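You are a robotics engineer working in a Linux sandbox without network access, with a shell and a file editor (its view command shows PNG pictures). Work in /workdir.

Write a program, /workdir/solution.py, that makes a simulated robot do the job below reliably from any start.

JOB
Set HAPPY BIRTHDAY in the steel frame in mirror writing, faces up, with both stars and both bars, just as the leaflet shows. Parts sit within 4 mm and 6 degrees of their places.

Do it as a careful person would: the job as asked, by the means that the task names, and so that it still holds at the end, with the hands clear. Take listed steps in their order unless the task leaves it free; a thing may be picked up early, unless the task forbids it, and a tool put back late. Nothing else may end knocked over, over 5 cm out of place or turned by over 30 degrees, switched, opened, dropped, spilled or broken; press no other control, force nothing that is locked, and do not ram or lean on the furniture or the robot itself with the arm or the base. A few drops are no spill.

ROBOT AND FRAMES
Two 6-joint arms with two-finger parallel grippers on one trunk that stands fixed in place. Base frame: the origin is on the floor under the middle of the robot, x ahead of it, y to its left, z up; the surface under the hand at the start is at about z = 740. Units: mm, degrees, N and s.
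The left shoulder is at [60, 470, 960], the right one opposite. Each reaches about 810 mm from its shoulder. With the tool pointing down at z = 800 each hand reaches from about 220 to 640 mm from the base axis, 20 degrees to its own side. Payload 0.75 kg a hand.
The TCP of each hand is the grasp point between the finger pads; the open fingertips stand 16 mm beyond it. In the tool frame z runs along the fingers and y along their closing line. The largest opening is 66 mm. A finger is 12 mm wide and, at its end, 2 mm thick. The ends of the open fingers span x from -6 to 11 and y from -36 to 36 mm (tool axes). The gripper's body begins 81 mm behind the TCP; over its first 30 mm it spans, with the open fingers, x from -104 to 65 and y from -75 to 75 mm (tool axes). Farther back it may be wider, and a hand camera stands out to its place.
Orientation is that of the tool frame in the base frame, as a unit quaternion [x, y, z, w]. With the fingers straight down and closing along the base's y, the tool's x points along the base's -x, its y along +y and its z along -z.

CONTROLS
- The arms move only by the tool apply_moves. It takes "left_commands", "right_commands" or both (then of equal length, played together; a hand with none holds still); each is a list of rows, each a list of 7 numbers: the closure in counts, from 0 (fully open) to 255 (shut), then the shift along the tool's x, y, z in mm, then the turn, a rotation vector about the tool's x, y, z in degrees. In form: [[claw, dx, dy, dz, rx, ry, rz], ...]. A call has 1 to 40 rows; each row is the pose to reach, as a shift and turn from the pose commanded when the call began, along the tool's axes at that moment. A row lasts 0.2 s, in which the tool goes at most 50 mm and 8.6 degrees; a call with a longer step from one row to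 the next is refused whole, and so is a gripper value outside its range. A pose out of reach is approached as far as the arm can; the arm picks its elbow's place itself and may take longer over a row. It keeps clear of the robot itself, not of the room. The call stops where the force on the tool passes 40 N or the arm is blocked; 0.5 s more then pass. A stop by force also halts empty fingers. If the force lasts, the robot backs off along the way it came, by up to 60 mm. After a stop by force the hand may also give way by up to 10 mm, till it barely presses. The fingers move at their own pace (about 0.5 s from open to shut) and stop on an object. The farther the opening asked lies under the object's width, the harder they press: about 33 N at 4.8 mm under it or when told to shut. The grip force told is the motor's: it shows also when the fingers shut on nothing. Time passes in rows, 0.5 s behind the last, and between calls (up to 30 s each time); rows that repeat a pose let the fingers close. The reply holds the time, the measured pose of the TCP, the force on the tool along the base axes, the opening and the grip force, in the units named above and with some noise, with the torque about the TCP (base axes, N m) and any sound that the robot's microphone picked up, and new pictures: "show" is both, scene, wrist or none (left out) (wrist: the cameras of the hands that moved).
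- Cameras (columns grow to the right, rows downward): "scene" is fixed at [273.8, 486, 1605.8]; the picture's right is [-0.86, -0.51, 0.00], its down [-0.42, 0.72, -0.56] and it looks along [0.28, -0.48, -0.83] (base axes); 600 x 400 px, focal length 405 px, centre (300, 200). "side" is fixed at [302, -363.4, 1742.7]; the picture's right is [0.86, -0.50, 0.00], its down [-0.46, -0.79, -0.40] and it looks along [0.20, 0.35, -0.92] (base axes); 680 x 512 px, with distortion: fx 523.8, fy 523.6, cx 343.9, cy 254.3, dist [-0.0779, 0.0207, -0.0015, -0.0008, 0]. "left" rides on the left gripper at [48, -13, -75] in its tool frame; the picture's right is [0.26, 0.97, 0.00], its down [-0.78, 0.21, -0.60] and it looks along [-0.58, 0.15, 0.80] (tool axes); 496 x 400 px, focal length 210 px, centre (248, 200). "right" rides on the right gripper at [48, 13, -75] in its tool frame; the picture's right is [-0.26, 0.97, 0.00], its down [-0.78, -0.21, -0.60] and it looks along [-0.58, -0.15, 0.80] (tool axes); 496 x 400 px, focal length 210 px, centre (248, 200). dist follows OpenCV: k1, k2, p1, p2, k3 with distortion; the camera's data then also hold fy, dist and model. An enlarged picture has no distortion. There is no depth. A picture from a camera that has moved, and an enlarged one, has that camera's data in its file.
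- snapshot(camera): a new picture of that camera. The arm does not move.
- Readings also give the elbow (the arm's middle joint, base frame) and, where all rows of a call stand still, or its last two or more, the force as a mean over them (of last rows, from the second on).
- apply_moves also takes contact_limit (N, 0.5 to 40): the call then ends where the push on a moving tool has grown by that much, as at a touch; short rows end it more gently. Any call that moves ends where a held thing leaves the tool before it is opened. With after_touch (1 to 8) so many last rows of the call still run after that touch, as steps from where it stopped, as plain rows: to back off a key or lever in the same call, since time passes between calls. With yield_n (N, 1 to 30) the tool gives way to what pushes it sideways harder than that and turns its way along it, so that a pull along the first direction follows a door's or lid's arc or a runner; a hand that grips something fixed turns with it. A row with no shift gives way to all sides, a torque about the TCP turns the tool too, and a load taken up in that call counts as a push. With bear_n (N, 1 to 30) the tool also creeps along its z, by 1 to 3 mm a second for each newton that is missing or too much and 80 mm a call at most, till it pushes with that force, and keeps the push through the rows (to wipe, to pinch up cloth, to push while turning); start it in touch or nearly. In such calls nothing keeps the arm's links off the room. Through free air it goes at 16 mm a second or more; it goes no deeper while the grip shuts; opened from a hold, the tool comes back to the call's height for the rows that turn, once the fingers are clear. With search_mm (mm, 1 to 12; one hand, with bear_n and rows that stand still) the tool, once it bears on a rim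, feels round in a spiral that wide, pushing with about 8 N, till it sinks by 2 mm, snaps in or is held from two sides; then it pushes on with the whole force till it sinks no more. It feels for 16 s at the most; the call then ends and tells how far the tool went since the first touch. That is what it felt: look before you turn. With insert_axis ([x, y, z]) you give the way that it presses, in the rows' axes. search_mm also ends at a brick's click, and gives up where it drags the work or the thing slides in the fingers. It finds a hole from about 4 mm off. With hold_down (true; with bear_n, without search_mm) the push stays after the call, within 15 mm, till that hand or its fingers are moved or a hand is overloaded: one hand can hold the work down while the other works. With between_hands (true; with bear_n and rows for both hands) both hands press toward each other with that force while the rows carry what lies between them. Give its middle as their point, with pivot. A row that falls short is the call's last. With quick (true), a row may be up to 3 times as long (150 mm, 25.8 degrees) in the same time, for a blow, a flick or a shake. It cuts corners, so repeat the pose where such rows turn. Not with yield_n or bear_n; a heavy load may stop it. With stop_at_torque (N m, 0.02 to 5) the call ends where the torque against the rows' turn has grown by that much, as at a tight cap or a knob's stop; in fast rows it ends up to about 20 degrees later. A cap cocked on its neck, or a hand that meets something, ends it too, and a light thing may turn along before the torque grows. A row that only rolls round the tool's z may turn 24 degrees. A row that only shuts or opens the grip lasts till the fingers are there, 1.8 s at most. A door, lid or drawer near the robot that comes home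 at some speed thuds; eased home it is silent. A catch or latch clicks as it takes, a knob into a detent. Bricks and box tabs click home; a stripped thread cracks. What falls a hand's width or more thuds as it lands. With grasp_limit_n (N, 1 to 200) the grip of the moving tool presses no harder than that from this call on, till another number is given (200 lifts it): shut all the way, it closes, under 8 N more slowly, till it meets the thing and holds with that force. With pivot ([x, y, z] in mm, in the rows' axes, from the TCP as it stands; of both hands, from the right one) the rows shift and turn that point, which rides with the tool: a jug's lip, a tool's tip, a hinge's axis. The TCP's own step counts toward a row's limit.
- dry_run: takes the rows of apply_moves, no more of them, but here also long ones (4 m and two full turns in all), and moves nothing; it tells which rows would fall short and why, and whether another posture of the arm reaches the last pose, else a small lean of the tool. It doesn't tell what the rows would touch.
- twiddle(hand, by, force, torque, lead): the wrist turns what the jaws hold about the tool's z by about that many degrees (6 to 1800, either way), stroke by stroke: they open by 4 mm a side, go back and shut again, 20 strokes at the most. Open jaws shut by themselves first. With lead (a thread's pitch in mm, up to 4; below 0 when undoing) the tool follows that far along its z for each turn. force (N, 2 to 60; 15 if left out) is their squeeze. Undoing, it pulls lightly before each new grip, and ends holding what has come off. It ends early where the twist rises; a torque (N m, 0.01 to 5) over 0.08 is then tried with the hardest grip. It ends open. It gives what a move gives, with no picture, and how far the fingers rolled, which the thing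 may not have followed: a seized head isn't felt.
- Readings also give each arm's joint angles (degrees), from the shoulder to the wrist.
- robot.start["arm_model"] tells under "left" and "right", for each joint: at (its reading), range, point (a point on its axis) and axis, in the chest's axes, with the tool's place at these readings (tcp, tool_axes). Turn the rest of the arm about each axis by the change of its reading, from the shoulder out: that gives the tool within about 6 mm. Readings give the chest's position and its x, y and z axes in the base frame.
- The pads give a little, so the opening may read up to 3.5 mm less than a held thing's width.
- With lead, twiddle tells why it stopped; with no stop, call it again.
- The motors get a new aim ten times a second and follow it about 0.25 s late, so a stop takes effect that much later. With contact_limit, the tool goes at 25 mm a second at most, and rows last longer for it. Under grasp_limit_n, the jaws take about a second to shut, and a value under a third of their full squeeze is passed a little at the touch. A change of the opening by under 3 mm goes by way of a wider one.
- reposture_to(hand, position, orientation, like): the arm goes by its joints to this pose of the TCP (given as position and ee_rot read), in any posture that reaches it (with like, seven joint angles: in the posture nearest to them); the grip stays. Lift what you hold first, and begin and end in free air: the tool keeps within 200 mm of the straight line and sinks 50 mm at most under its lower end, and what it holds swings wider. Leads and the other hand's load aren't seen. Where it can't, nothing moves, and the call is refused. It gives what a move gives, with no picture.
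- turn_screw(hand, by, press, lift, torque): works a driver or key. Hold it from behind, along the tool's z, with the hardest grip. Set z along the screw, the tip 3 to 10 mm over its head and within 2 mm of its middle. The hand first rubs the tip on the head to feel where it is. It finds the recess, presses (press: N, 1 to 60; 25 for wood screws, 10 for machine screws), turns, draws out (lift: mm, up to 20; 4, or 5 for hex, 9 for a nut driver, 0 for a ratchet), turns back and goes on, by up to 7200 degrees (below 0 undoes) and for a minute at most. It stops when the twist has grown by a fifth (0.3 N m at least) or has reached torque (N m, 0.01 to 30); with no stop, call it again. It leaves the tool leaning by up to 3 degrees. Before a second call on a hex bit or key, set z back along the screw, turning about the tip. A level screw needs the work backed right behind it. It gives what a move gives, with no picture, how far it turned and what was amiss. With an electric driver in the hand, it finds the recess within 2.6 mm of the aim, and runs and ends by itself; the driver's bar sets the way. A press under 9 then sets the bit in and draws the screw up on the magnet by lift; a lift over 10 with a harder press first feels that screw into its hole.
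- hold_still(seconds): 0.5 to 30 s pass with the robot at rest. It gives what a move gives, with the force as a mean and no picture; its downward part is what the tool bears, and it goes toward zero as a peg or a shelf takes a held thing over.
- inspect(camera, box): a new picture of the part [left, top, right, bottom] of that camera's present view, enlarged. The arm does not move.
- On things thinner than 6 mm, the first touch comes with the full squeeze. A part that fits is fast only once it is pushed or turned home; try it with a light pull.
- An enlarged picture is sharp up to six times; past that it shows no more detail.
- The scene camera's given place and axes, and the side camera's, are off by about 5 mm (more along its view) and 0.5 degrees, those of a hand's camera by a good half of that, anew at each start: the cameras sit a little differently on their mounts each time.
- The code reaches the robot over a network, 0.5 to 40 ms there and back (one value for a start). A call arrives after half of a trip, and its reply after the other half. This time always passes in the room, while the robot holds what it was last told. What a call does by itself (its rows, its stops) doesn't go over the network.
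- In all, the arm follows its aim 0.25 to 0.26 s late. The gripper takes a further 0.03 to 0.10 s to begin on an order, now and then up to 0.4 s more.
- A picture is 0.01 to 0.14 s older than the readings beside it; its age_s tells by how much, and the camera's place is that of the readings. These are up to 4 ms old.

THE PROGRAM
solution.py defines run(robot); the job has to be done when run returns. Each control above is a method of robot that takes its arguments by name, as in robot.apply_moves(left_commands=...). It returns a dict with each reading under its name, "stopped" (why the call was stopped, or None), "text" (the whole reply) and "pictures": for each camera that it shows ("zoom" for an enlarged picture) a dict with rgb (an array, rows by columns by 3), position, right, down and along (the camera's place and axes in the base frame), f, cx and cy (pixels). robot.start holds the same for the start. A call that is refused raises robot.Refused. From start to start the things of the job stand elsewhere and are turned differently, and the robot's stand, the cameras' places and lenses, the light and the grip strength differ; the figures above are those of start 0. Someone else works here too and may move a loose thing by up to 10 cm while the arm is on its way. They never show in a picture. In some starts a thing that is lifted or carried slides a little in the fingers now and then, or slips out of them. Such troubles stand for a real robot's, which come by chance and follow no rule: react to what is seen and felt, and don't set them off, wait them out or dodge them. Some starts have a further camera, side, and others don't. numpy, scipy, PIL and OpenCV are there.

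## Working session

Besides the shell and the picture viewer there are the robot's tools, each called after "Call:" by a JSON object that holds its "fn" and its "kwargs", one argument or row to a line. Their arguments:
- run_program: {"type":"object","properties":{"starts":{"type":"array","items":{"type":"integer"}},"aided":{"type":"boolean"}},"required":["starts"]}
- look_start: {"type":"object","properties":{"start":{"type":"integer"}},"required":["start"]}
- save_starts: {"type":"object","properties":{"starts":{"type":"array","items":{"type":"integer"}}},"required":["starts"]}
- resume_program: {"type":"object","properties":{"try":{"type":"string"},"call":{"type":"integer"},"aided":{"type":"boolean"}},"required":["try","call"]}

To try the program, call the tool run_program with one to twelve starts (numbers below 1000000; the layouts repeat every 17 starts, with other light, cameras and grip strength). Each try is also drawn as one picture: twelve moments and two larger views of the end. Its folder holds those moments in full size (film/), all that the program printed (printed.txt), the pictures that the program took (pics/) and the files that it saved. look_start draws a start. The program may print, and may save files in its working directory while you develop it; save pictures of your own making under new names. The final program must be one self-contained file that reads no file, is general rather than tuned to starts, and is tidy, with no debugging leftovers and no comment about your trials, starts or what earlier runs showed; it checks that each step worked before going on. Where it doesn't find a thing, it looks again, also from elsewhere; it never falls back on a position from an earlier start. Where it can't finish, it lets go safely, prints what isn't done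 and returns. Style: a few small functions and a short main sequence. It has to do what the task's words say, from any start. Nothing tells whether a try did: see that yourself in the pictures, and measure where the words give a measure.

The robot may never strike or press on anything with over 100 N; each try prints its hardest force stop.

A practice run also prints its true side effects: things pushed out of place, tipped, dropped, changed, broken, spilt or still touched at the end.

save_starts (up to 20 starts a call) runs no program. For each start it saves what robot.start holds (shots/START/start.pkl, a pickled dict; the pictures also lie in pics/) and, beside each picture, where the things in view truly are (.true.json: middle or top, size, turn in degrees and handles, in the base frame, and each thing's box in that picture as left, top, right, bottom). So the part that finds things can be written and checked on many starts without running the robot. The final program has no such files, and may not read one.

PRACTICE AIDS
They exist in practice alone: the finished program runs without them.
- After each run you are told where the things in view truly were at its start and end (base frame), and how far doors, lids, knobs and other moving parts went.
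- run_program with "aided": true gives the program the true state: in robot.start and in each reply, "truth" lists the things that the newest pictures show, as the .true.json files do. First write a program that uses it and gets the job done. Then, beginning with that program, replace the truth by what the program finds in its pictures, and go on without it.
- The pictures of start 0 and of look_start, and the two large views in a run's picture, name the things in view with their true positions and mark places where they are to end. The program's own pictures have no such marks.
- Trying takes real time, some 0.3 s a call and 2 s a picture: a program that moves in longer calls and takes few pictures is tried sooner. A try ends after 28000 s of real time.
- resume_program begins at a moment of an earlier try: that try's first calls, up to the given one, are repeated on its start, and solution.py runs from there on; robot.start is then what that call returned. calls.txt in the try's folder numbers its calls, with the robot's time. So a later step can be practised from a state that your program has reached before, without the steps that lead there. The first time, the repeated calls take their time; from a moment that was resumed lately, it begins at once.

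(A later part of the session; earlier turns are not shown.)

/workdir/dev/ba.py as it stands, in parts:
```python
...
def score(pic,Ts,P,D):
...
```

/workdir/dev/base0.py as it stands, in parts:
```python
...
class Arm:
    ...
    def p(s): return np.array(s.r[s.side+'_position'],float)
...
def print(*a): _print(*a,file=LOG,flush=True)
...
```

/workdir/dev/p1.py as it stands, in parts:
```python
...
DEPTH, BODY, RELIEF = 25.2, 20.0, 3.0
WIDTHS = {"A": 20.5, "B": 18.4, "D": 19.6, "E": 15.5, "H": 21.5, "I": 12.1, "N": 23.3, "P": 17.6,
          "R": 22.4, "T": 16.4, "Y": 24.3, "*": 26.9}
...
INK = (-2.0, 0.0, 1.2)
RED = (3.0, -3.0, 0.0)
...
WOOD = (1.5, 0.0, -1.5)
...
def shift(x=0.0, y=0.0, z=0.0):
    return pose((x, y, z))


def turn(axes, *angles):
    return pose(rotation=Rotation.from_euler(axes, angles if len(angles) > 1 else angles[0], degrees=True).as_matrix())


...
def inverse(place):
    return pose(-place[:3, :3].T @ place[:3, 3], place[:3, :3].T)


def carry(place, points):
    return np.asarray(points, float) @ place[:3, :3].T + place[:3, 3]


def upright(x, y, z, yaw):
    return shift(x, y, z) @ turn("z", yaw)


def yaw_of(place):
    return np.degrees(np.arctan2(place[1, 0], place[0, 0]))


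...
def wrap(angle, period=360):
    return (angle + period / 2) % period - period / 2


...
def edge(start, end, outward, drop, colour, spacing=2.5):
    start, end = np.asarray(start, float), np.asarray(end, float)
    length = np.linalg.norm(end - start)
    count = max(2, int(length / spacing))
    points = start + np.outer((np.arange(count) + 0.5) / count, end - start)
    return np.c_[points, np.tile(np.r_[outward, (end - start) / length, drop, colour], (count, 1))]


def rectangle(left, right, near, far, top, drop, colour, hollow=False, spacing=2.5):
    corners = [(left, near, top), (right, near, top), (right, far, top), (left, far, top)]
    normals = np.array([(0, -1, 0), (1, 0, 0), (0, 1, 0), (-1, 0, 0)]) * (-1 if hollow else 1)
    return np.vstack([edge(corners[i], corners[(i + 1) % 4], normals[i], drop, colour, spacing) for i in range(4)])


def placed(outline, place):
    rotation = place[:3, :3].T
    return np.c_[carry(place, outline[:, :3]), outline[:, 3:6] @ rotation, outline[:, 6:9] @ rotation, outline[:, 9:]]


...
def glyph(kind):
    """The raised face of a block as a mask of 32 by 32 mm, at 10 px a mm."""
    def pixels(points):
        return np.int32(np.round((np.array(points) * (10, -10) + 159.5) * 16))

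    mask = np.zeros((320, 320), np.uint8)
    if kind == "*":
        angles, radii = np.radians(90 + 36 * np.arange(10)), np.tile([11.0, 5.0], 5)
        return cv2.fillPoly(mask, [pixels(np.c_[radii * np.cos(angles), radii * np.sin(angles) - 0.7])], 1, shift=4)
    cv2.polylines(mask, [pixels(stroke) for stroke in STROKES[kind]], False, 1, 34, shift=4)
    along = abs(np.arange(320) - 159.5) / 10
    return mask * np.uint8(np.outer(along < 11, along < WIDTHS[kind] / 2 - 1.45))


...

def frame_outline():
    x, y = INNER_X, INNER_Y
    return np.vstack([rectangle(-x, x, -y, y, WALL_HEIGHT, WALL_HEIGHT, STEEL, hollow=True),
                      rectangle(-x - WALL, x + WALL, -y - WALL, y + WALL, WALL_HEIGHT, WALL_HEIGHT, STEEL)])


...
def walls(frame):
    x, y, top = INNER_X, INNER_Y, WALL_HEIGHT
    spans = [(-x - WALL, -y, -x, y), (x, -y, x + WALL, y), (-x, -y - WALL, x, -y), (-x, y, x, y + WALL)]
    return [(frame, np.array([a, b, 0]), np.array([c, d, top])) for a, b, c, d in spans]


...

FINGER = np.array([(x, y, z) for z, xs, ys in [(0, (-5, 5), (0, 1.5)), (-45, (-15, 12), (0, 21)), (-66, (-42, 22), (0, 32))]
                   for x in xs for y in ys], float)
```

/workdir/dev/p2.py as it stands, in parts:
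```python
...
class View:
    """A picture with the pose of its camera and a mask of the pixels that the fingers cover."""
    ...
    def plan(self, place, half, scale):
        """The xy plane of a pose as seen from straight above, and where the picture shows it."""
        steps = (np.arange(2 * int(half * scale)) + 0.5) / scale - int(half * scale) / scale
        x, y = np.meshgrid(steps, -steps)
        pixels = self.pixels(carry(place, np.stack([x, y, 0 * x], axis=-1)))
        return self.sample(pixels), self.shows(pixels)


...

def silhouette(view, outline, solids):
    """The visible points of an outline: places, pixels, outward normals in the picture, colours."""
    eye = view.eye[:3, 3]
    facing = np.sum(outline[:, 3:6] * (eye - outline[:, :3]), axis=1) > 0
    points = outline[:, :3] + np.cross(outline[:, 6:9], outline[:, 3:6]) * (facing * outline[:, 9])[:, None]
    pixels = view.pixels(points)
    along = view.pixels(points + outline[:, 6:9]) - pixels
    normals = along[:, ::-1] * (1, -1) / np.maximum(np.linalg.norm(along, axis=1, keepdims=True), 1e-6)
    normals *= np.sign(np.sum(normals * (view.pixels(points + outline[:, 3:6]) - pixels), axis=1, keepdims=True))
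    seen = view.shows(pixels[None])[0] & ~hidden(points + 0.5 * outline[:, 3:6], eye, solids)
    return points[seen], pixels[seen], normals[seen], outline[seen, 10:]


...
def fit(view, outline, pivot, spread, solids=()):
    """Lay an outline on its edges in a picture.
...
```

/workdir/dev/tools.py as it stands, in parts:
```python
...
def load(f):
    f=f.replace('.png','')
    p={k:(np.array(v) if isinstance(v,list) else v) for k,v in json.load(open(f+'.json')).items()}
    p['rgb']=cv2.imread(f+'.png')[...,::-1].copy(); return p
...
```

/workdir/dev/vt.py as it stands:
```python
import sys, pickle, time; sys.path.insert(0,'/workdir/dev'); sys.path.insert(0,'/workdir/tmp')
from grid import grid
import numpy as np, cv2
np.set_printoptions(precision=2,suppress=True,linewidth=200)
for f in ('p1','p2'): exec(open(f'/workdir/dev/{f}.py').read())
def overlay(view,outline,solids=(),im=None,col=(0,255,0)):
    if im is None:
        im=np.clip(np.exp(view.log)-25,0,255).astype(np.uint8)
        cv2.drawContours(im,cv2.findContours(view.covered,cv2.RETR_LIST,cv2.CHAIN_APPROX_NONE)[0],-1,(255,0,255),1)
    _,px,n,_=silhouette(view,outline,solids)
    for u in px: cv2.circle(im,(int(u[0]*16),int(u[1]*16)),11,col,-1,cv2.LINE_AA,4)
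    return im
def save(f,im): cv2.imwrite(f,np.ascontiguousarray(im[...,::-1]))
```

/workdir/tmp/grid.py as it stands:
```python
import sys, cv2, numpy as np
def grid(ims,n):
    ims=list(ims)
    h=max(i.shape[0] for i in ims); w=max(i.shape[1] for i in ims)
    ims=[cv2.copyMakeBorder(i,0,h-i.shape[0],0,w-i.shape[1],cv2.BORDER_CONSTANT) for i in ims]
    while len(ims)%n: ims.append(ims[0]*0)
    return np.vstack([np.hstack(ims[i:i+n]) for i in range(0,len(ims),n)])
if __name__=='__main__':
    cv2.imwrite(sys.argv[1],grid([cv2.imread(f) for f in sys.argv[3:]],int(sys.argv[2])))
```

```bash
cd /workdir; python3 - <<'E'
s=open('dev/p1.py').read()
s=s.replace('''    corners = [(left, near, top), (right, near, top), (right, far, top), (left, far, top)]
    normals = np.array([(0, -1, 0), (1, 0, 0), (0, 1, 0), (-1, 0, 0)]) * (-1 if hollow else 1)
    return np.vstack([edge(corners[i], corners[(i + 1) % 4], normals[i], drop, colour, spacing) for i in range(4)])
''','''    corners = np.array([(left, near, top), (right, near, top), (right, far, top), (left, far, top)])[::-1 if hollow else 1]
    sides = np.roll(corners, -1, axis=0) - corners
    normals = np.cross(sides, (0, 0, 1)) / np.linalg.norm(sides, axis=1, keepdims=True)
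    return np.vstack([edge(a, a + side, normal, drop, colour, spacing) for a, side, normal in zip(corners, sides, normals)])
''')
open('dev/p1.py','w').write(s)
E
python3 tmp/t1.py
```

```text
tip [ 4.1  -0.5  10.7   0.1  -0.12 -0.06] 0.9431818181818182
0 right [ 589.3 -230.1  814.3] [ 3.91 -1.23  0.06  3.4   1.32  0.24] 0.99 0.19s P [-0.05 -0.04  0.54  1.21 -0.94  0.16] 1.00
1 right [ 586.6 -300.   798.6] [ 3.87 -0.15 -0.21  3.59  0.89 -0.09] 1.00 0.17s P [-0.08 -0.09  0.41  1.02 -0.97  0.21] 0.97
2 right [ 584.2 -367.5  798.7] [ 4.21  0.48 -0.39  3.71  0.5  -0.21] 0.99 0.16s R [-0.24  0.03  0.86  0.32 -1.79  0.1 ] 1.00
3 right [ 529.1 -224.9  802.1] [ 4.53 -0.8  -0.51  3.12  1.55 -0.46] 0.97 0.17s T [-0.09  0.12  0.39  0.04 -0.71 -0.02] 1.00
4 right [ 524.2 -297.1  804.9] [ 4.53 -0.03 -0.89  3.31  1.   -0.63] 0.99 0.23s Y [-0.34  0.01  1.61  0.95 -2.46  0.02] 0.97
5 right [ 523.8 -367.9  802.9] [ 4.98  0.94 -0.9   3.48  0.49 -0.73] 1.00 0.17s Y [-0.37  0.04  1.41  0.79 -2.11 -0.  ] 0.97
6 right [ 466.6 -226.2  806.9] [ 4.42 -0.56 -1.56  2.65  1.18 -0.89] 0.97 0.16s * [ 0.1  -0.53 -1.35  0.25 -0.84  0.06] 1.00
7 right [ 464.7 -291.8  807.1] [ 4.9   0.41 -1.51  2.98  0.91 -1.  ] 1.00 0.16s * [ 0.16 -0.54 -1.63  0.53 -1.21  0.17] 1.00
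8 right [ 458.8 -362.7  807.3] [ 5.43  1.67 -1.43  3.22  0.45 -1.14] 0.99 0.15s Y [0. 0. 0. 0. 0. 0.] 0.00
9 right [ 648.1 -351.2  821.8] [ 5.47 -1.97 -1.27  3.11  0.33 -0.02] 1.00 0.12s
10 right [ 645.7 -250.   825.3] [ 5.66 -3.58 -2.2   2.94  1.24  0.08] 0.98 0.13s
11 right [ 520.7 -302.   876.9] [ 0.64 -1.71 -4.9   2.95  2.18 -0.17] 0.99 0.24s
12 right [ 518.5 -299.7  914.1] [-0.16 -2.1  -0.63  4.06  2.18  1.01] 1.00 0.22s
13 right [ 521.  -303.7  906.3] [-0.14 -1.41 -4.91  3.06  2.2   0.15] 1.00 0.23s
14 right [ 459.7 -204.3  909.1] [ 3.91 -0.84  1.31  3.32  2.3   0.  ] 1.00 0.16s
15 right [ 462.9 -399.4  865.2] [ 1.48  2.36 -1.63  3.22  1.26 -0.67] 1.00 0.17s
16 right [ 542.9 -120.7  850.9] [-0.07 -4.73 -0.91  1.73  3.2   1.4 ] 0.93 0.15s
17 right [ 540.5 -118.7  848. ] [-0.87 -4.79 -0.43  1.67  2.91  1.66] 0.91 0.13s
18 right [528.8 -92.9 821.8] [ 1.54 -3.78  1.06  2.54  2.61  1.28] 1.00 0.10s
tip [ 5.75 -3.98 17.49 -0.09 -0.08  0.11] 0.8181818181818182
19 left [603.2 161.3 801.1] [-1.81  4.61  5.19 -3.1   1.3   1.11] 0.99 0.15s B [-0.18  0.22  1.26  1.03  1.94  0.12] 0.99
20 left [602.9 233.2 788.6] [-1.36  4.2   4.86 -3.16  0.79  1.67] 0.99 0.18s A [-0.07  0.12  1.26  0.57 -1.83  0.15] 0.96
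21 left [602.9 298.4 796. ] [-1.02  3.99  4.37 -3.14  0.46  1.82] 1.00 0.16s A [ 0.07  0.15  1.23  0.34 -0.97  0.1 ] 0.99
22 left [535.2 160.3 794.6] [-0.74  3.81  4.71 -2.7   1.33  2.04] 0.97 0.19s H [-0.12 -0.06  0.03  1.37  0.37 -0.03] 1.00
23 left [540.2 230.1 794.5] [-0.38  3.56  4.35 -2.8   0.92  2.27] 1.00 0.21s E [ 0.02  0.11  0.56 -0.33 -1.68  0.07] 1.00
24 left [538.8 298.1 798.1] [-0.16  3.69  3.82 -2.83  0.54  2.39] 1.00 0.14s D [-0.05  0.16  0.45 -0.46 -1.93  0.06] 1.00
25 left [472.3 159.5 793.5] [-0.24  3.39  3.92 -2.34  1.41  2.57] 0.96 0.19s N [-0.04  0.24  0.5   1.28  2.43 -0.5 ] 0.94
26 left [477.5 229.4 793.6] [-0.13  3.13  3.57 -2.26  0.69  2.69] 1.00 0.10s I [ 0.1   0.05  0.03 -0.27 -0.39  0.01] 1.00
27 left [475.6 298.9 799.1] [ 0.08  2.94  3.12 -2.28  0.38  2.83] 1.00 0.08s H [ 0.18 -0.06 -0.06  1.2   0.37 -0.05] 1.00
28 left [648.6 179.9 813.1] [-1.15  6.39  2.14 -2.96  1.33  1.57] 0.87 0.09s
29 left [648.5 278.1 804.8] [-0.64  6.39  2.18 -2.95  0.72  1.94] 0.99 0.08s
30 left [521.1 227.3 865.4] [ 0.8   4.93  1.53 -3.17  1.42  1.66] 1.00 0.16s
31 left [519.6 224.6 902. ] [ 2.72  5.79  2.76 -3.26  1.08  0.32] 1.00 0.24s
32 left [520.5 227.  894.5] [-4.76  2.58  1.48 -2.77  1.54  1.5 ] 1.00 0.20s
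33 left [456.9 126.5 888.1] [-1.23  3.94  6.05 -2.87  2.18  1.89] 1.00 0.15s
34 left [462.5 324.4 846.8] [-1.5   2.7   4.28 -2.19  0.72  2.62] 1.00 0.13s
```

View /workdir/tmp/g1.png

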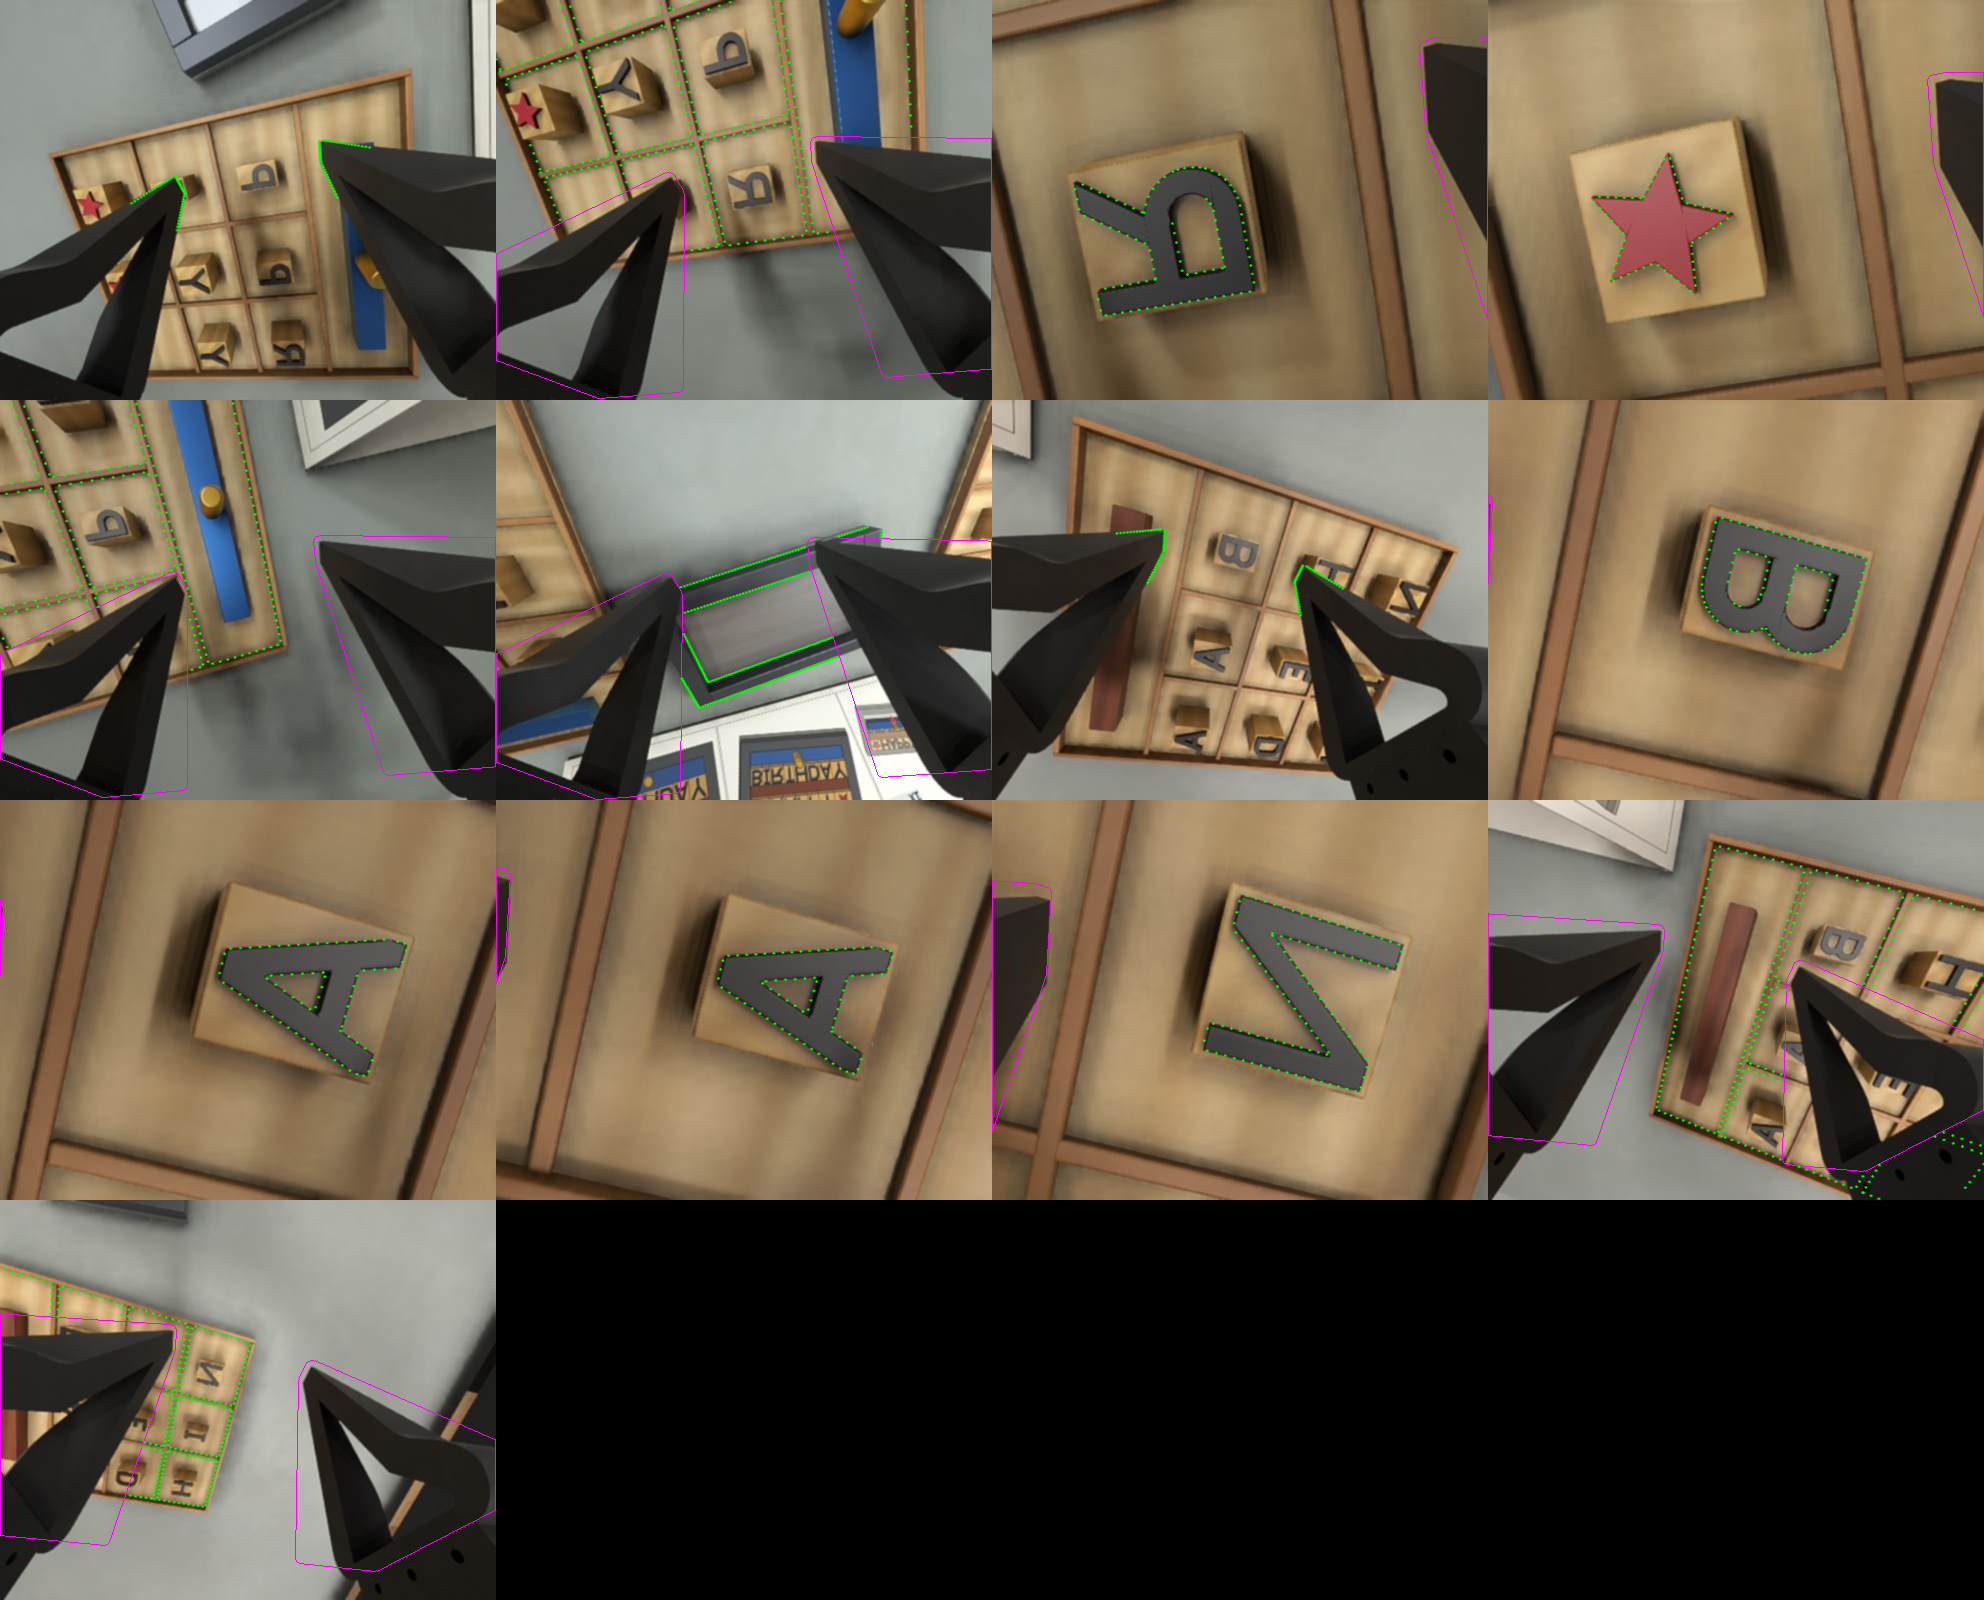

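```bash
cd /workdir; ls shots/3 shots/3/pics; python3 - <<'E'
import pickle,json,glob,numpy as np,cv2,sys
sys.path.insert(0,'tmp'); from grid import grid
ims=[]
for i in range(17):
    s=pickle.load(open(f'shots/{i}/start.pkl','rb'))
    ims.append(cv2.resize(s['pictures']['scene']['rgb'],(480,320),interpolation=cv2.INTER_AREA))
    print(i,s['left_position'],s['right_position'],s['chest position'],np.round(s['pictures']['scene']['position']), [round(s['pictures'][k]['f']) for k in s['pictures']])
cv2.imwrite('tmp/g1.png',np.ascontiguousarray(grid(ims,4)[...,::-1]))
print({k:(v if k not in('pictures','text','arm_model') else '..') for k,v in s.items()})
print({k:v for k,v in s['pictures']['side'].items() if k!='rgb'})
print(open(glob.glob('shots/3/pics/*scene.true.json')[0]).read()[:1500])
E
```

```text
shots/3:
pics
start.pkl

shots/3/pics:
000_left.json
000_left.png
000_left.true.json
000_right.json
000_right.png
000_right.true.json
000_scene.json
000_scene.png
000_scene.true.json
000_side.json
000_side.png
000_side.true.json
0 [321.7, 148.6, 1058.3] [340.7, -90.1, 1003.2] [0.2, 0.0, 960.0] [ 274.  486. 1606.] [405, 210, 210, 524]
1 [355.8, 219.7, 1072.0] [328.1, -129.2, 1039.1] [-0.1, 0.1, 960.0] [ 630.  497. 1619.] [418, 210, 210, 536]
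2 [321.7, 145.5, 1020.2] [379.4, -173.0, 989.4] [0.1, 0.1, 960.0] [ 260.  453. 1604.] [419, 210, 210, 640]
3 [300.3, 742.4, 1057.3] [343.7, -75.3, 1000.3] [0.1, -0.1, 959.9] [ 214.   61. 1958.] [550, 210, 210, 640]
4 [311.8, 167.3, 1061.4] [335.3, -110.0, 1034.2] [0.1, 0.0, 959.9] [ 381.  409. 1634.] [444, 210, 210, 536]
5 [318.1, 156.5, 1049.0] [341.5, -85.2, 1025.8] [-0.2, 0.0, 960.1] [ 498.  988. 1628.] [550, 210, 210, 640]
6 [370.2, 194.1, 999.8] [386.0, -157.3, 979.0] [0.0, 0.2, 959.9] [ 643.  665. 1367.] [450, 210, 210, 563]
7 [323.9, 142.6, 1017.1] [328.2, -130.8, 1030.6] [0.0, 0.1, 959.9] [ 685.  663. 1432.] [443, 210, 210, 530]
8 [385.2, 158.4, 977.1] [329.4, -127.4, 1055.3] [-0.1, -0.1, 960.0] [ 240.  392. 1608.] [475, 210, 210, 542]
9 [272.0, 100.2, 1073.1] [337.6, -99.7, 1034.3] [0.1, -0.2, 960.0] [ 326.  560. 1490.] [464, 210, 210, 562]
10 [322.6, 145.6, 1052.3] [279.2, -72.0, 1033.4] [0.1, 0.0, 960.0] [ 122. -658. 1485.] [485, 210, 210, 632]
11 [364.3, 205.1, 1020.4] [340.3, -91.4, 1022.3] [0.1, 0.1, 960.1] [ 412.  717. 1361.] [499, 210, 210, 569]
12 [359.4, 213.8, 982.4] [330.0, -125.4, 1041.7] [0.1, 0.1, 960.0] [ 272.  514. 1530.] [457, 210, 210, 561]
13 [364.9, 202.8, 1020.5] [340.7, -87.6, 995.4] [0.2, -0.1, 960.0] [ 128.  727. 1791.] [550, 210, 210, 555]
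14 [316.8, 159.0, 1048.6] [326.6, -133.8, 1011.6] [-0.1, -0.1, 960.0] [ 318.  655. 1395.] [478, 210, 210, 558]
15 [315.3, 728.1, 1052.6] [376.0, -179.4, 979.0] [-0.1, -0.1, 960.0] [ 528.  -72. 1965.] [436, 210, 210, 640]
16 [301.7, 738.9, 994.8] [343.2, -79.2, 972.7] [-0.1, -0.0, 960.0] [ 206.  -11. 1926.] [550, 210, 210, 640]
{'stopped': None, 'text': '..', 'clock': 0.0, 'left_position': [301.7, 738.9, 994.8], 'left_ee_rot': [-0.001, 1.0, -0.011, -0.01], 'left_wrist_force': [0.2, 0.4, 0.2], 'left_torque': [0.05, -0.03, 0.0], 'left_width': 66.0, 'left_grip_force': 0.0, 'left_joint angles': [-48.0, 2.7, 0.0, 99.3, -0.1, 79.6, -47.9], 'left_elbow': [109.0, 524.9, 1259.1], 'right_position': [343.2, -79.2, 972.7], 'right_ee_rot': [-0.002, 1.0, -0.01, -0.007], 'right_wrist_force': [0.0, -0.2, -0.6], 'right_torque': [0.03, 0.0, 0.03], 'right_width': 66.0, 'right_grip_force': 0.0, 'right_joint angles': [54.1, 26.8, 0.0, 68.6, 0.0, 85.9, 53.8], 'right_elbow': [169.7, -317.0, 1201.7], 'chest position': [-0.1, -0.0, 960.0], 'chest axes': [[1.0, 0.0, 0.0], [0.0, 1.0, 0.0], [0.0, 0.0, 1.0]], 'pictures': '..', 'arm_model': '..'}
{'position': array([ 535.1,  501.1, 1926.7]), 'right': array([-0.984 ,  0.1779,  0.    ]), 'down': array([ 0.1629,  0.9012, -0.4016]), 'along': array([-0.0715, -0.3952, -0.9158]), 'f': 639.7, 'cx': 343.9, 'cy': 254.3, 'fy': 639.5, 'dist': array([-0.0779,  0.0207, -0.0015, -0.0008,  0.    ]), 'model': 'radial', 'age_s': 0.104}
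{"time_s": 0.0, "things": [{"name": "steel type frame", "centre": [513.0, -38.0, 751.0], "size": [187.0, 120.0, 23.0], "yaw": -88.0, "tilt": 0, "foot_top_z": [740.0, 763.0], "box": [267, 157, 350, 228]}, {"name": "star ornament", "centre": [475.0, -228.0, 760.0], "size": [27.0, 25.0, 23.0], "yaw": -101.0, "tilt": 0, "foot_top_z": [748.0, 771.0], "box": [391, 184, 405, 197]}, {"name": "wood letter h", "centre": [533.0, 152.0, 760.0], "size": [22.0, 25.0, 23.0], "yaw": -91.0, "tilt": 0, "foot_top_z": [748.0, 771.0], "box": [224, 192, 236, 206]}, {"name": "wood letter a", "centre": [599.0, 290.0, 760.0], "size": [20.0, 25.0, 23.0], "yaw": -91.0, "tilt": 0, "foot_top_z": [748.0, 771.0], "box": [159, 177, 171, 191]}, {"name": "wood letter p", "centre": [597.0, -251.0, 760.0], "size": [18.0, 25.0, 23.0], "yaw": -101.0, "tilt": 0, "foot_top_z": [748.0, 771.0], "box": [390, 133, 400, 146]}, {"name": "wood letter p", "centre": [584.0, -319.0, 760.0], "size": [18.0, 25.0, 23.0], "yaw": -101.0, "tilt": 0, "foot_top_z": [748.0, 771.0], "box": [420, 132, 430, 146]}, {"name": "wood letter y", "centre": [523.0, -308.0, 760.0], "size": [24.0, 25.0, 23.0], "yaw": -101.0, "tilt": 0, "foot_top_z": [748.0, 771.0], "box": [420, 158, 434, 171]}, {"name": "star ornament", "centre": [462.0, -297.0, 760.0], "size": [27.0, 25.0, 23.0], "yaw": -101.0, "tilt": 0, "foot_top_z": [748.0, 771.0], "box": [422, 184, 436, 197]}, {"name": "wood letter b", "centre": [595.0, 151.0, 760.0], "size": [18.0, 25.0, 23
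```

View /workdir/tmp/g1.png

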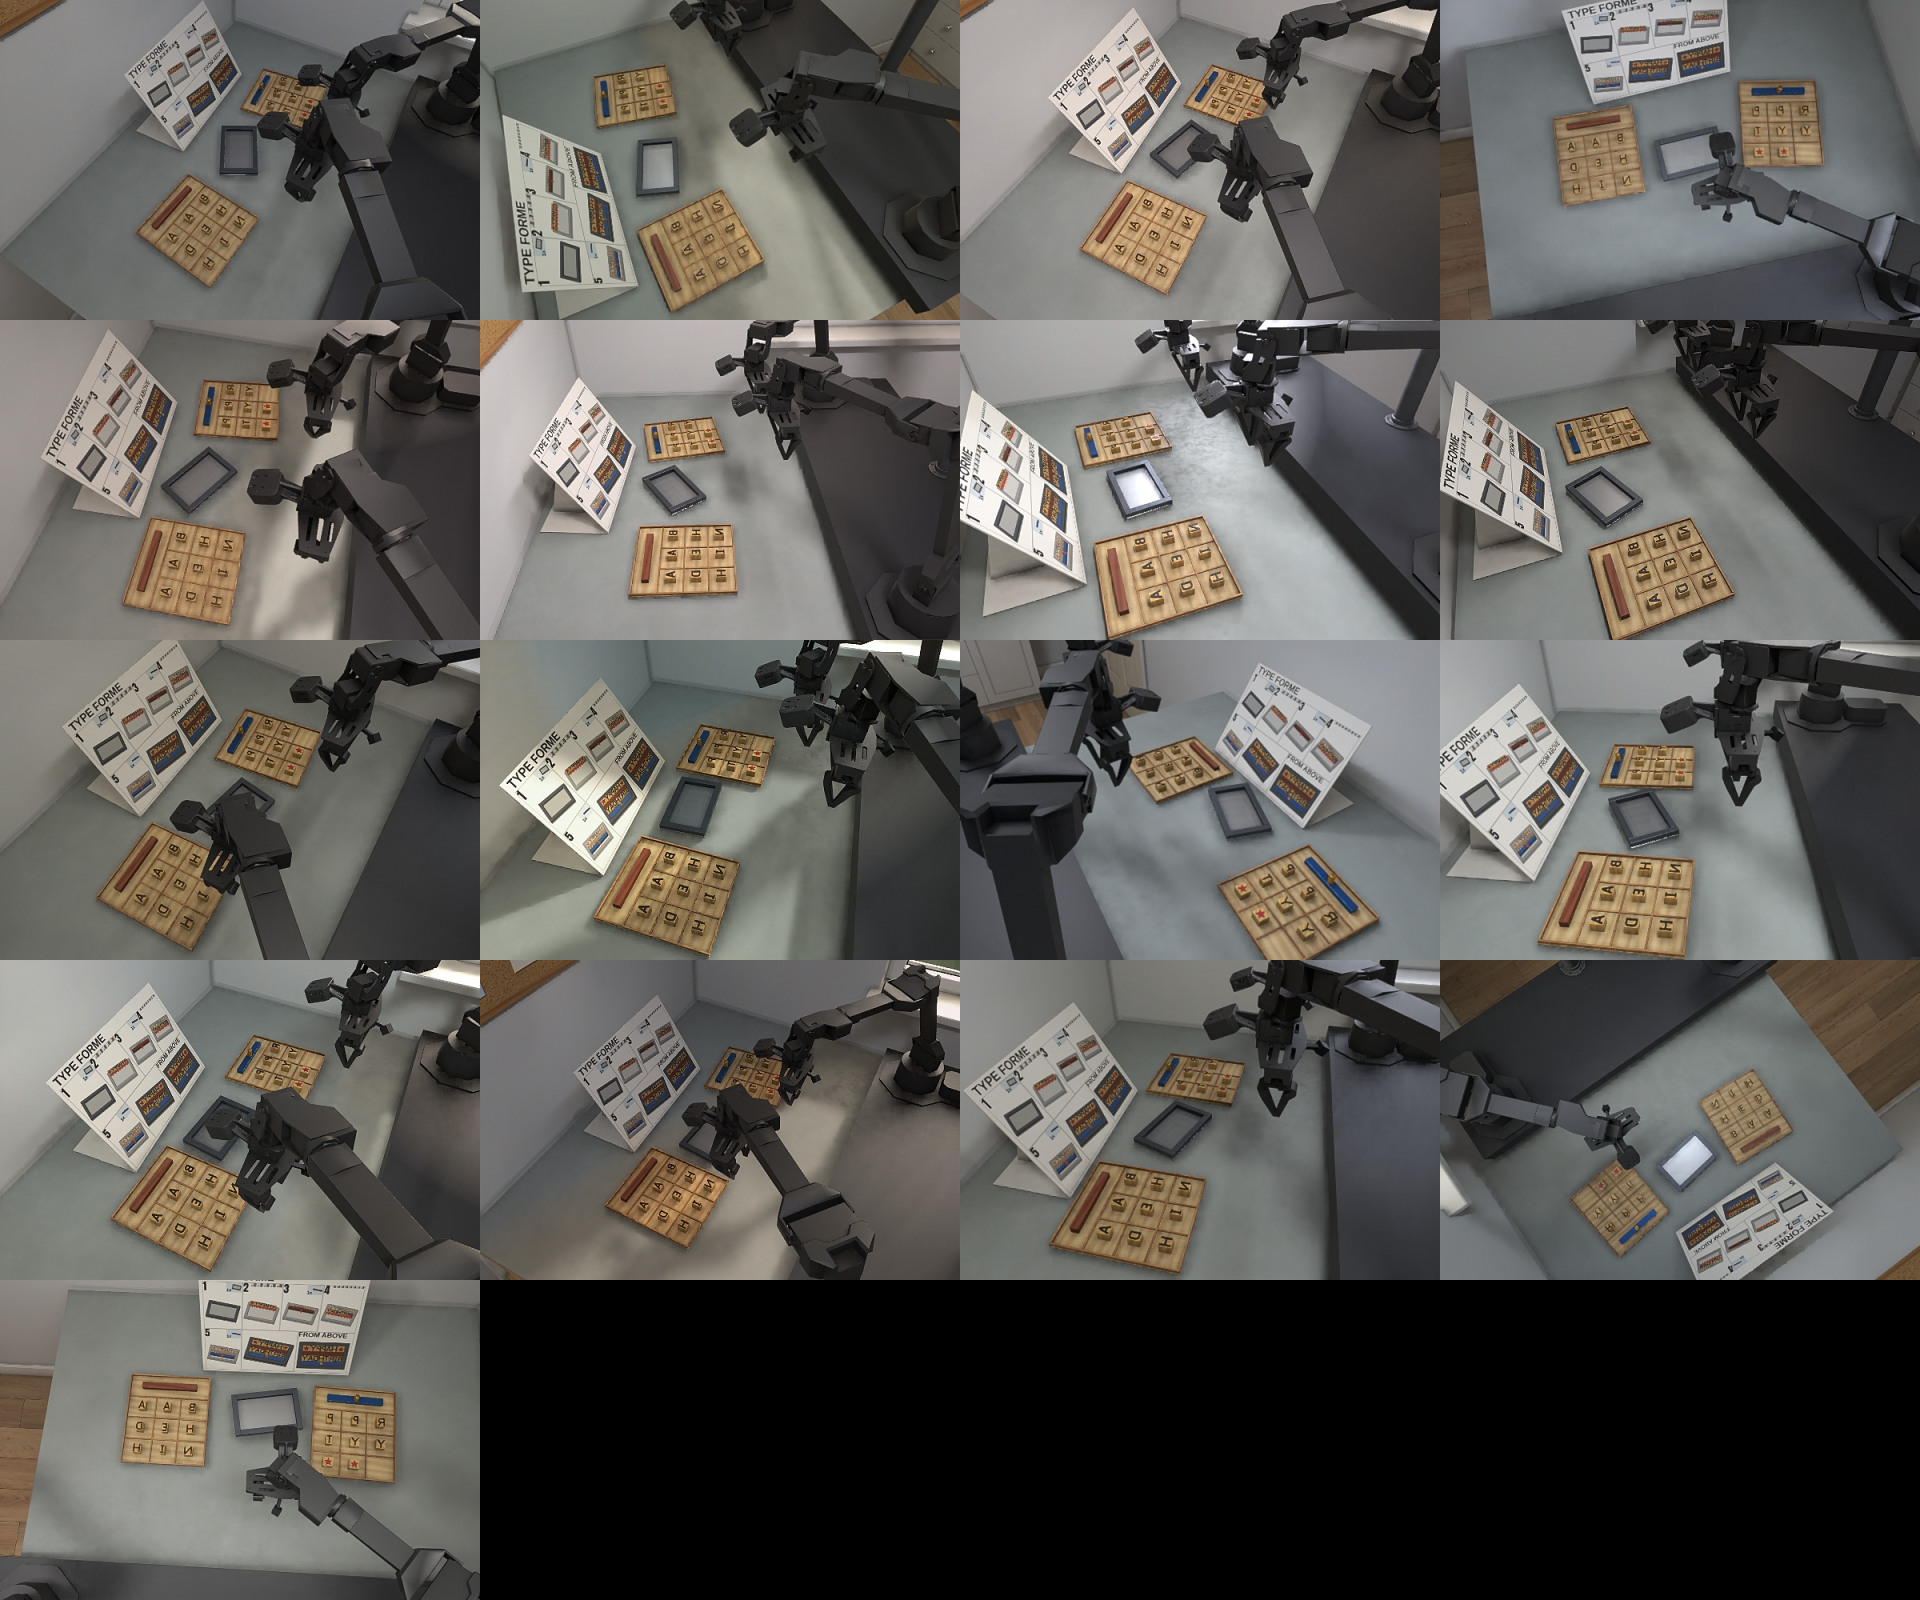

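```bash
cd /workdir; python3 - <<'E'
s=open('dev/p1.py').read()
s=s.replace("np.tile([11.0, 5.0], 5)","np.tile([10.85, 4.93], 5)")
s=s.replace('''def frame_outline():''','''def rim_outline():
    return rectangle(-115, 115, -130.8, 129.2, 7.2, 15.2, WOOD, spacing=5)


def frame_outline():''')
s=s.replace("(-66, (-42, 22), (0, 32))]","(-66, (-42, 22), (0, 32)),\n                                             (-80, (-104, 22), (0, 45))]")
open('dev/p1.py','w').write(s)
s=open('dev/p2.py').read()
s=s.replace('''def silhouette(view, outline, solids):
    """The visible points of an outline: places, pixels, outward normals in the picture, colours."""
    eye = view.eye[:3, 3]
    facing = np.sum(outline[:, 3:6] * (eye - outline[:, :3]), axis=1) > 0
    points = outline[:, :3] + np.cross(outline[:, 6:9], outline[:, 3:6]) * (facing * outline[:, 9])[:, None]
''','''def contour(outline, eye):
    """Where a thing ends as seen from eye: at the foot of the side walls that face it, else at their top."""
    facing = np.sum(outline[:, 3:6] * (eye - outline[:, :3]), axis=1) > 0
    return outline[:, :3] + np.cross(outline[:, 6:9], outline[:, 3:6]) * (facing * outline[:, 9])[:, None]


def silhouette(view, outline, solids):
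    """The visible points of an outline: places, pixels, outward normals in the picture, colours."""
    eye = view.eye[:3, 3]
    points = contour(outline, eye)
''')
s+='''def search(view, outline, around, half, yaws, scale, count=1):
    """The likeliest poses of a thing that stands within half of around, each with its score."""
    top, eye = outline[:, 2].max(), carry(inverse(around), view.eye[:3, 3])
    margin = int(np.linalg.norm(outline[:, :2], axis=1).max() * scale + 2 * outline[:, 9].max() * scale + 2)
    image, shown = view.plan(around @ shift(z=top), (int(half * scale) + margin + 0.01) / scale, scale)
    level = image @ np.float32(outline[0, 10:])
    fall = np.dstack([-cv2.Sobel(level, -1, 1, 0), cv2.Sobel(level, -1, 0, 1)]) / 4
    fall *= (cv2.erode(np.uint8(shown), None) / np.hypot(np.linalg.norm(fall, axis=2), 0.2))[..., None]
    scores = []
    for yaw in yaws:
        turned = placed(outline, turn("z", yaw))
        points = contour(turned, eye)
        flat = points[:, :2] + (eye - points)[:, :2] * (top - points[:, 2:]) / (eye[2] - points[:, 2:])
        cells = np.clip(np.rint(flat * (scale, -scale)).astype(int) + margin, 0, 2 * margin)
        template = np.zeros((2 * margin + 1, 2 * margin + 1, 2), np.float32)
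        np.add.at(template, (cells[:, 1], cells[:, 0]), turned[:, 3:5] / len(cells))
        scores.append(cv2.matchTemplate(fall, template, cv2.TM_CCORR))
    best, which, found = np.max(scores, axis=0), np.argmax(scores, axis=0), []
    for _ in range(count):
        _, score, _, (column, row) = cv2.minMaxLoc(best)
        x, y = (np.array([column, row]) + 0.5 - len(best) / 2) / (scale, -scale)
        found.append((around @ upright(x, y, 0, yaws[which[row, column]]), score))
        cv2.circle(best, (column, row), int(0.6 * margin), -1, -1)
    return found


def likeness(view, kind, place):
    """How well the face of a block at this pose matches the glyph of a kind, from -1 to 1."""
    image, shown = view.plan(place @ shift(z=BODY + RELIEF), 16, 2)
    along = abs(np.arange(64) - 31.5) / 2
    face = shown & np.outer(along < DEPTH / 2 - 0.5, along < WIDTHS[kind] / 2 - 0.5)
    model = cv2.GaussianBlur(cv2.resize(np.float32(glyph(kind)), (64, 64), interpolation=cv2.INTER_AREA), (0, 0), 1)
    level = image @ np.float32(RED if kind == "*" else INK)
    if face.sum() < 2.5 * DEPTH * WIDTHS[kind] or level[face].std() < 0.05:
        return 0.0
    return np.corrcoef(level[face], model[face])[0, 1]


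'''
open('dev/p2.py','w').write(s)
E
cat > tmp/t2.py <<'E'
exec(open('/workdir/dev/vt.py').read())
import json,glob
for i in range(17):
    s=pickle.load(open(f'/workdir/shots/{i}/start.pkl','rb'))
    th=json.load(open(f'/workdir/shots/{i}/pics/000_side.true.json'))['things']
    F=[t for t in th if 'frame' in t['name']]
    msg=f'{i} '
    for cam in('scene','side'):
        v=View(s['pictures'][cam]); t=time.time()
        (p,sc),(_,sc2)=search(v,frame_outline(),upright(450,0,750,-90),260,np.arange(-90,90,4),0.3,2)
        m,sh=fit(v,placed(frame_outline(),p),p,[3,3,0,0,0,3],walls(p)); p=m@p
        msg+=f'| {cam} F {sc:.2f} {sc2:.2f} {sh:.2f} {np.round(p[:2,3]-F[0]["centre"][:2]) if F else p[:2,3]} {wrap(yaw_of(p)-F[0]["yaw"],180) if F else 0:.1f} '
        for sg in(1,-1):
            (p,sc),(_,sc2)=search(v,rim_outline(),upright(520,270*sg,748,-90),220,np.arange(-42,43,3),0.25,2)
            m,sh=fit(v,placed(rim_outline(),p),p,[3,3,0,0,0,2]); p=m@p
            msg+=f'C {sc:.2f} {sc2:.2f} {sh:.2f} {np.round(p[:2,3])} {yaw_of(p):.0f} '
    print(msg, round(time.time()-t,1))
E
python3 tmp/t2.py
```

```text
0 | scene F 0.84 0.33 1.00 [-0.  7.] 0.2 C 0.91 0.38 1.00 [556. 237.] -94 C 0.57 0.37 0.58 [ 563. -335.] -83 | side F 0.86 0.37 0.97 [ 5. -5.] -0.4 C 0.82 0.35 0.92 [563. 230.] -95 C 0.91 0.38 1.00 [ 568. -345.] -83  1.1
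1 | scene F 0.85 0.39 0.99 [ 2. -4.] 0.1 C 0.88 0.35 1.00 [564. 231.] -88 C 0.91 0.36 1.00 [ 554. -354.] -102 | side F 0.68 0.41 0.86 [-3. -2.] 0.1 C 0.93 0.38 1.00 [560. 231.] -88 C 0.92 0.40 1.00 [ 549. -346.] -102  1.1
2 | scene F 0.67 0.35 0.84 [-7. -1.] -0.5 C 0.94 0.39 1.00 [552. 223.] -87 C 0.68 0.41 0.75 [ 565. -346.] -88 | side F 0.76 0.40 0.90 [-8.  2.] -0.1 C 0.78 0.32 0.86 [549. 226.] -87 C 0.91 0.37 1.00 [ 566. -338.] -88  1.1
3 | scene F 0.71 0.37 0.93 [-6.  5.] -0.2 C 0.91 0.39 1.00 [563. 222.] -92 C 0.90 0.37 0.98 [ 546. -307.] -101 | side F 0.84 0.36 0.97 [ 4. -2.] 0.4 C 0.94 0.37 1.00 [571. 219.] -91 C 0.82 0.31 0.92 [ 559. -322.] -100  1.0
4 | scene F 0.87 0.35 0.98 [ 6. -2.] -0.3 C 0.90 0.38 1.00 [572. 189.] -87 C 0.87 0.33 0.96 [ 571. -351.] -81 | side F 0.81 0.35 0.99 [7. 2.] -0.4 C 0.81 0.35 0.89 [573. 193.] -86 C 0.92 0.37 1.00 [ 571. -341.] -81  0.9
5 | scene F 0.84 0.36 0.98 [  0. -21.] -0.4 C 0.93 0.41 1.00 [554. 204.] -91 C 0.86 0.39 1.00 [ 570. -374.] -81 | side F 0.82 0.35 1.00 [-3. -0.] -0.1 C 0.87 0.38 0.93 [552. 220.] -91 C 0.89 0.45 0.93 [ 566. -340.] -81  1.2
6 | scene F 0.64 0.44 0.66 [1. 3.] 0.5 C 0.92 0.37 0.71 [566. 203.] -90 C 0.84 0.33 0.95 [ 563. -322.] -88 | side F 0.79 0.48 0.91 [ 4. -1.] 0.3 C 0.87 0.40 0.93 [571. 205.] -90 C 0.73 0.32 0.77 [ 566. -324.] -87  1.0
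7 | scene F 0.82 0.40 0.95 [-2. 15.] -0.4 C 0.88 0.38 0.73 [564. 245.] -91 C 0.84 0.35 0.72 [ 552. -318.] -89 | side F 0.84 0.39 0.98 [-4. -2.] -0.3 C 0.92 0.35 1.00 [561. 234.] -91 C 0.92 0.38 1.00 [ 550. -331.] -89  0.9
8 | scene F 0.45 0.36 0.59 [ 4. 13.] 0.0 C 0.78 0.35 0.87 [564. 188.] -85 C 0.88 0.45 0.73 [ 578. -314.] -82 | side F 0.78 0.36 0.92 [-5.  1.] 0.6 C 0.77 0.34 0.86 [555. 181.] -85 C 0.92 0.39 1.00 [ 569. -323.] -82  0.9
9 | scene F 0.84 0.44 0.97 [-11.  11.] -0.8 C 0.91 0.36 0.71 [550. 185.] -91 C 0.84 0.36 0.71 [ 555. -308.] -90 | side F 0.68 0.41 0.76 [-3. -4.] -0.3 C 0.77 0.39 0.82 [557. 176.] -91 C 0.95 0.42 1.00 [ 564. -320.] -90  1.0
10 | scene F 0.81 0.38 0.96 [ -8. -17.] -0.8 C 0.78 0.33 0.69 [561. 191.] -90 C 0.79 0.35 0.98 [ 546. -365.] -94 | side F 0.86 0.42 0.99 [ 2. -2.] -0.7 C 0.90 0.38 0.95 [569. 202.] -90 C 0.93 0.38 0.98 [ 555. -352.] -94  1.1
11 | scene F 0.77 0.38 0.87 [-5. 12.] 0.2 C 0.85 0.32 0.58 [554. 214.] -92 C 0.77 0.34 0.58 [ 567. -275.] -89 | side F 0.67 0.40 0.85 [ 2. -5.] 0.3 C 0.76 0.32 0.77 [562. 208.] -92 C 0.86 0.41 0.94 [ 575. -296.] -89  0.9
12 | scene F 0.67 0.33 0.84 [-2. -1.] -0.2 C 0.87 0.38 0.91 [566. 202.] -90 C 0.80 0.34 0.87 [ 553. -331.] -88 | side F 0.66 0.41 0.77 [0. 7.] -0.1 C 0.88 0.39 0.94 [567. 211.] -90 C 0.94 0.41 1.00 [ 559. -320.] -87  1.1
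13 | scene F 0.43 0.39 0.54 [-40.  43.] 86.4 C 0.94 0.43 1.00 [561. 206.] -90 C 0.47 0.34 0.50 [ 560. -337.] -85 | side F 0.76 0.40 0.92 [-2. -2.] -0.0 C 0.87 0.39 0.94 [564. 204.] -90 C 0.93 0.40 1.00 [ 567. -345.] -84  1.1
14 | scene F 0.82 0.35 0.96 [8. 3.] 0.6 C 0.93 0.36 0.73 [575. 202.] -89 C 0.86 0.36 0.89 [ 571. -322.] -91 | side F 0.75 0.45 0.89 [-3. -8.] -0.2 C 0.84 0.39 0.90 [567. 196.] -90 C 0.91 0.39 1.00 [ 555. -329.] -92  1.1
15 | scene F 0.72 0.34 0.94 [-0.  5.] -0.2 C 0.88 0.33 1.00 [557. 190.] -94 C 0.83 0.36 0.93 [ 555. -343.] -83 | side F 0.54 0.35 0.73 [ 0. 22.] -0.9 C 0.80 0.29 0.57 [563. 196.] -94 C 0.64 0.25 0.74 [ 560. -336.] -84  1.0
16 | scene F 0.83 0.37 0.94 [ 9. -6.] -0.2 C 0.94 0.39 1.00 [578. 216.] -90 C 0.87 0.45 0.94 [ 568. -308.] -92 | side F 0.86 0.40 0.83 [-9. -1.] -0.7 C 0.94 0.37 1.00 [562. 220.] -90 C 0.88 0.38 0.95 [ 547. -304.] -92  1.0
```

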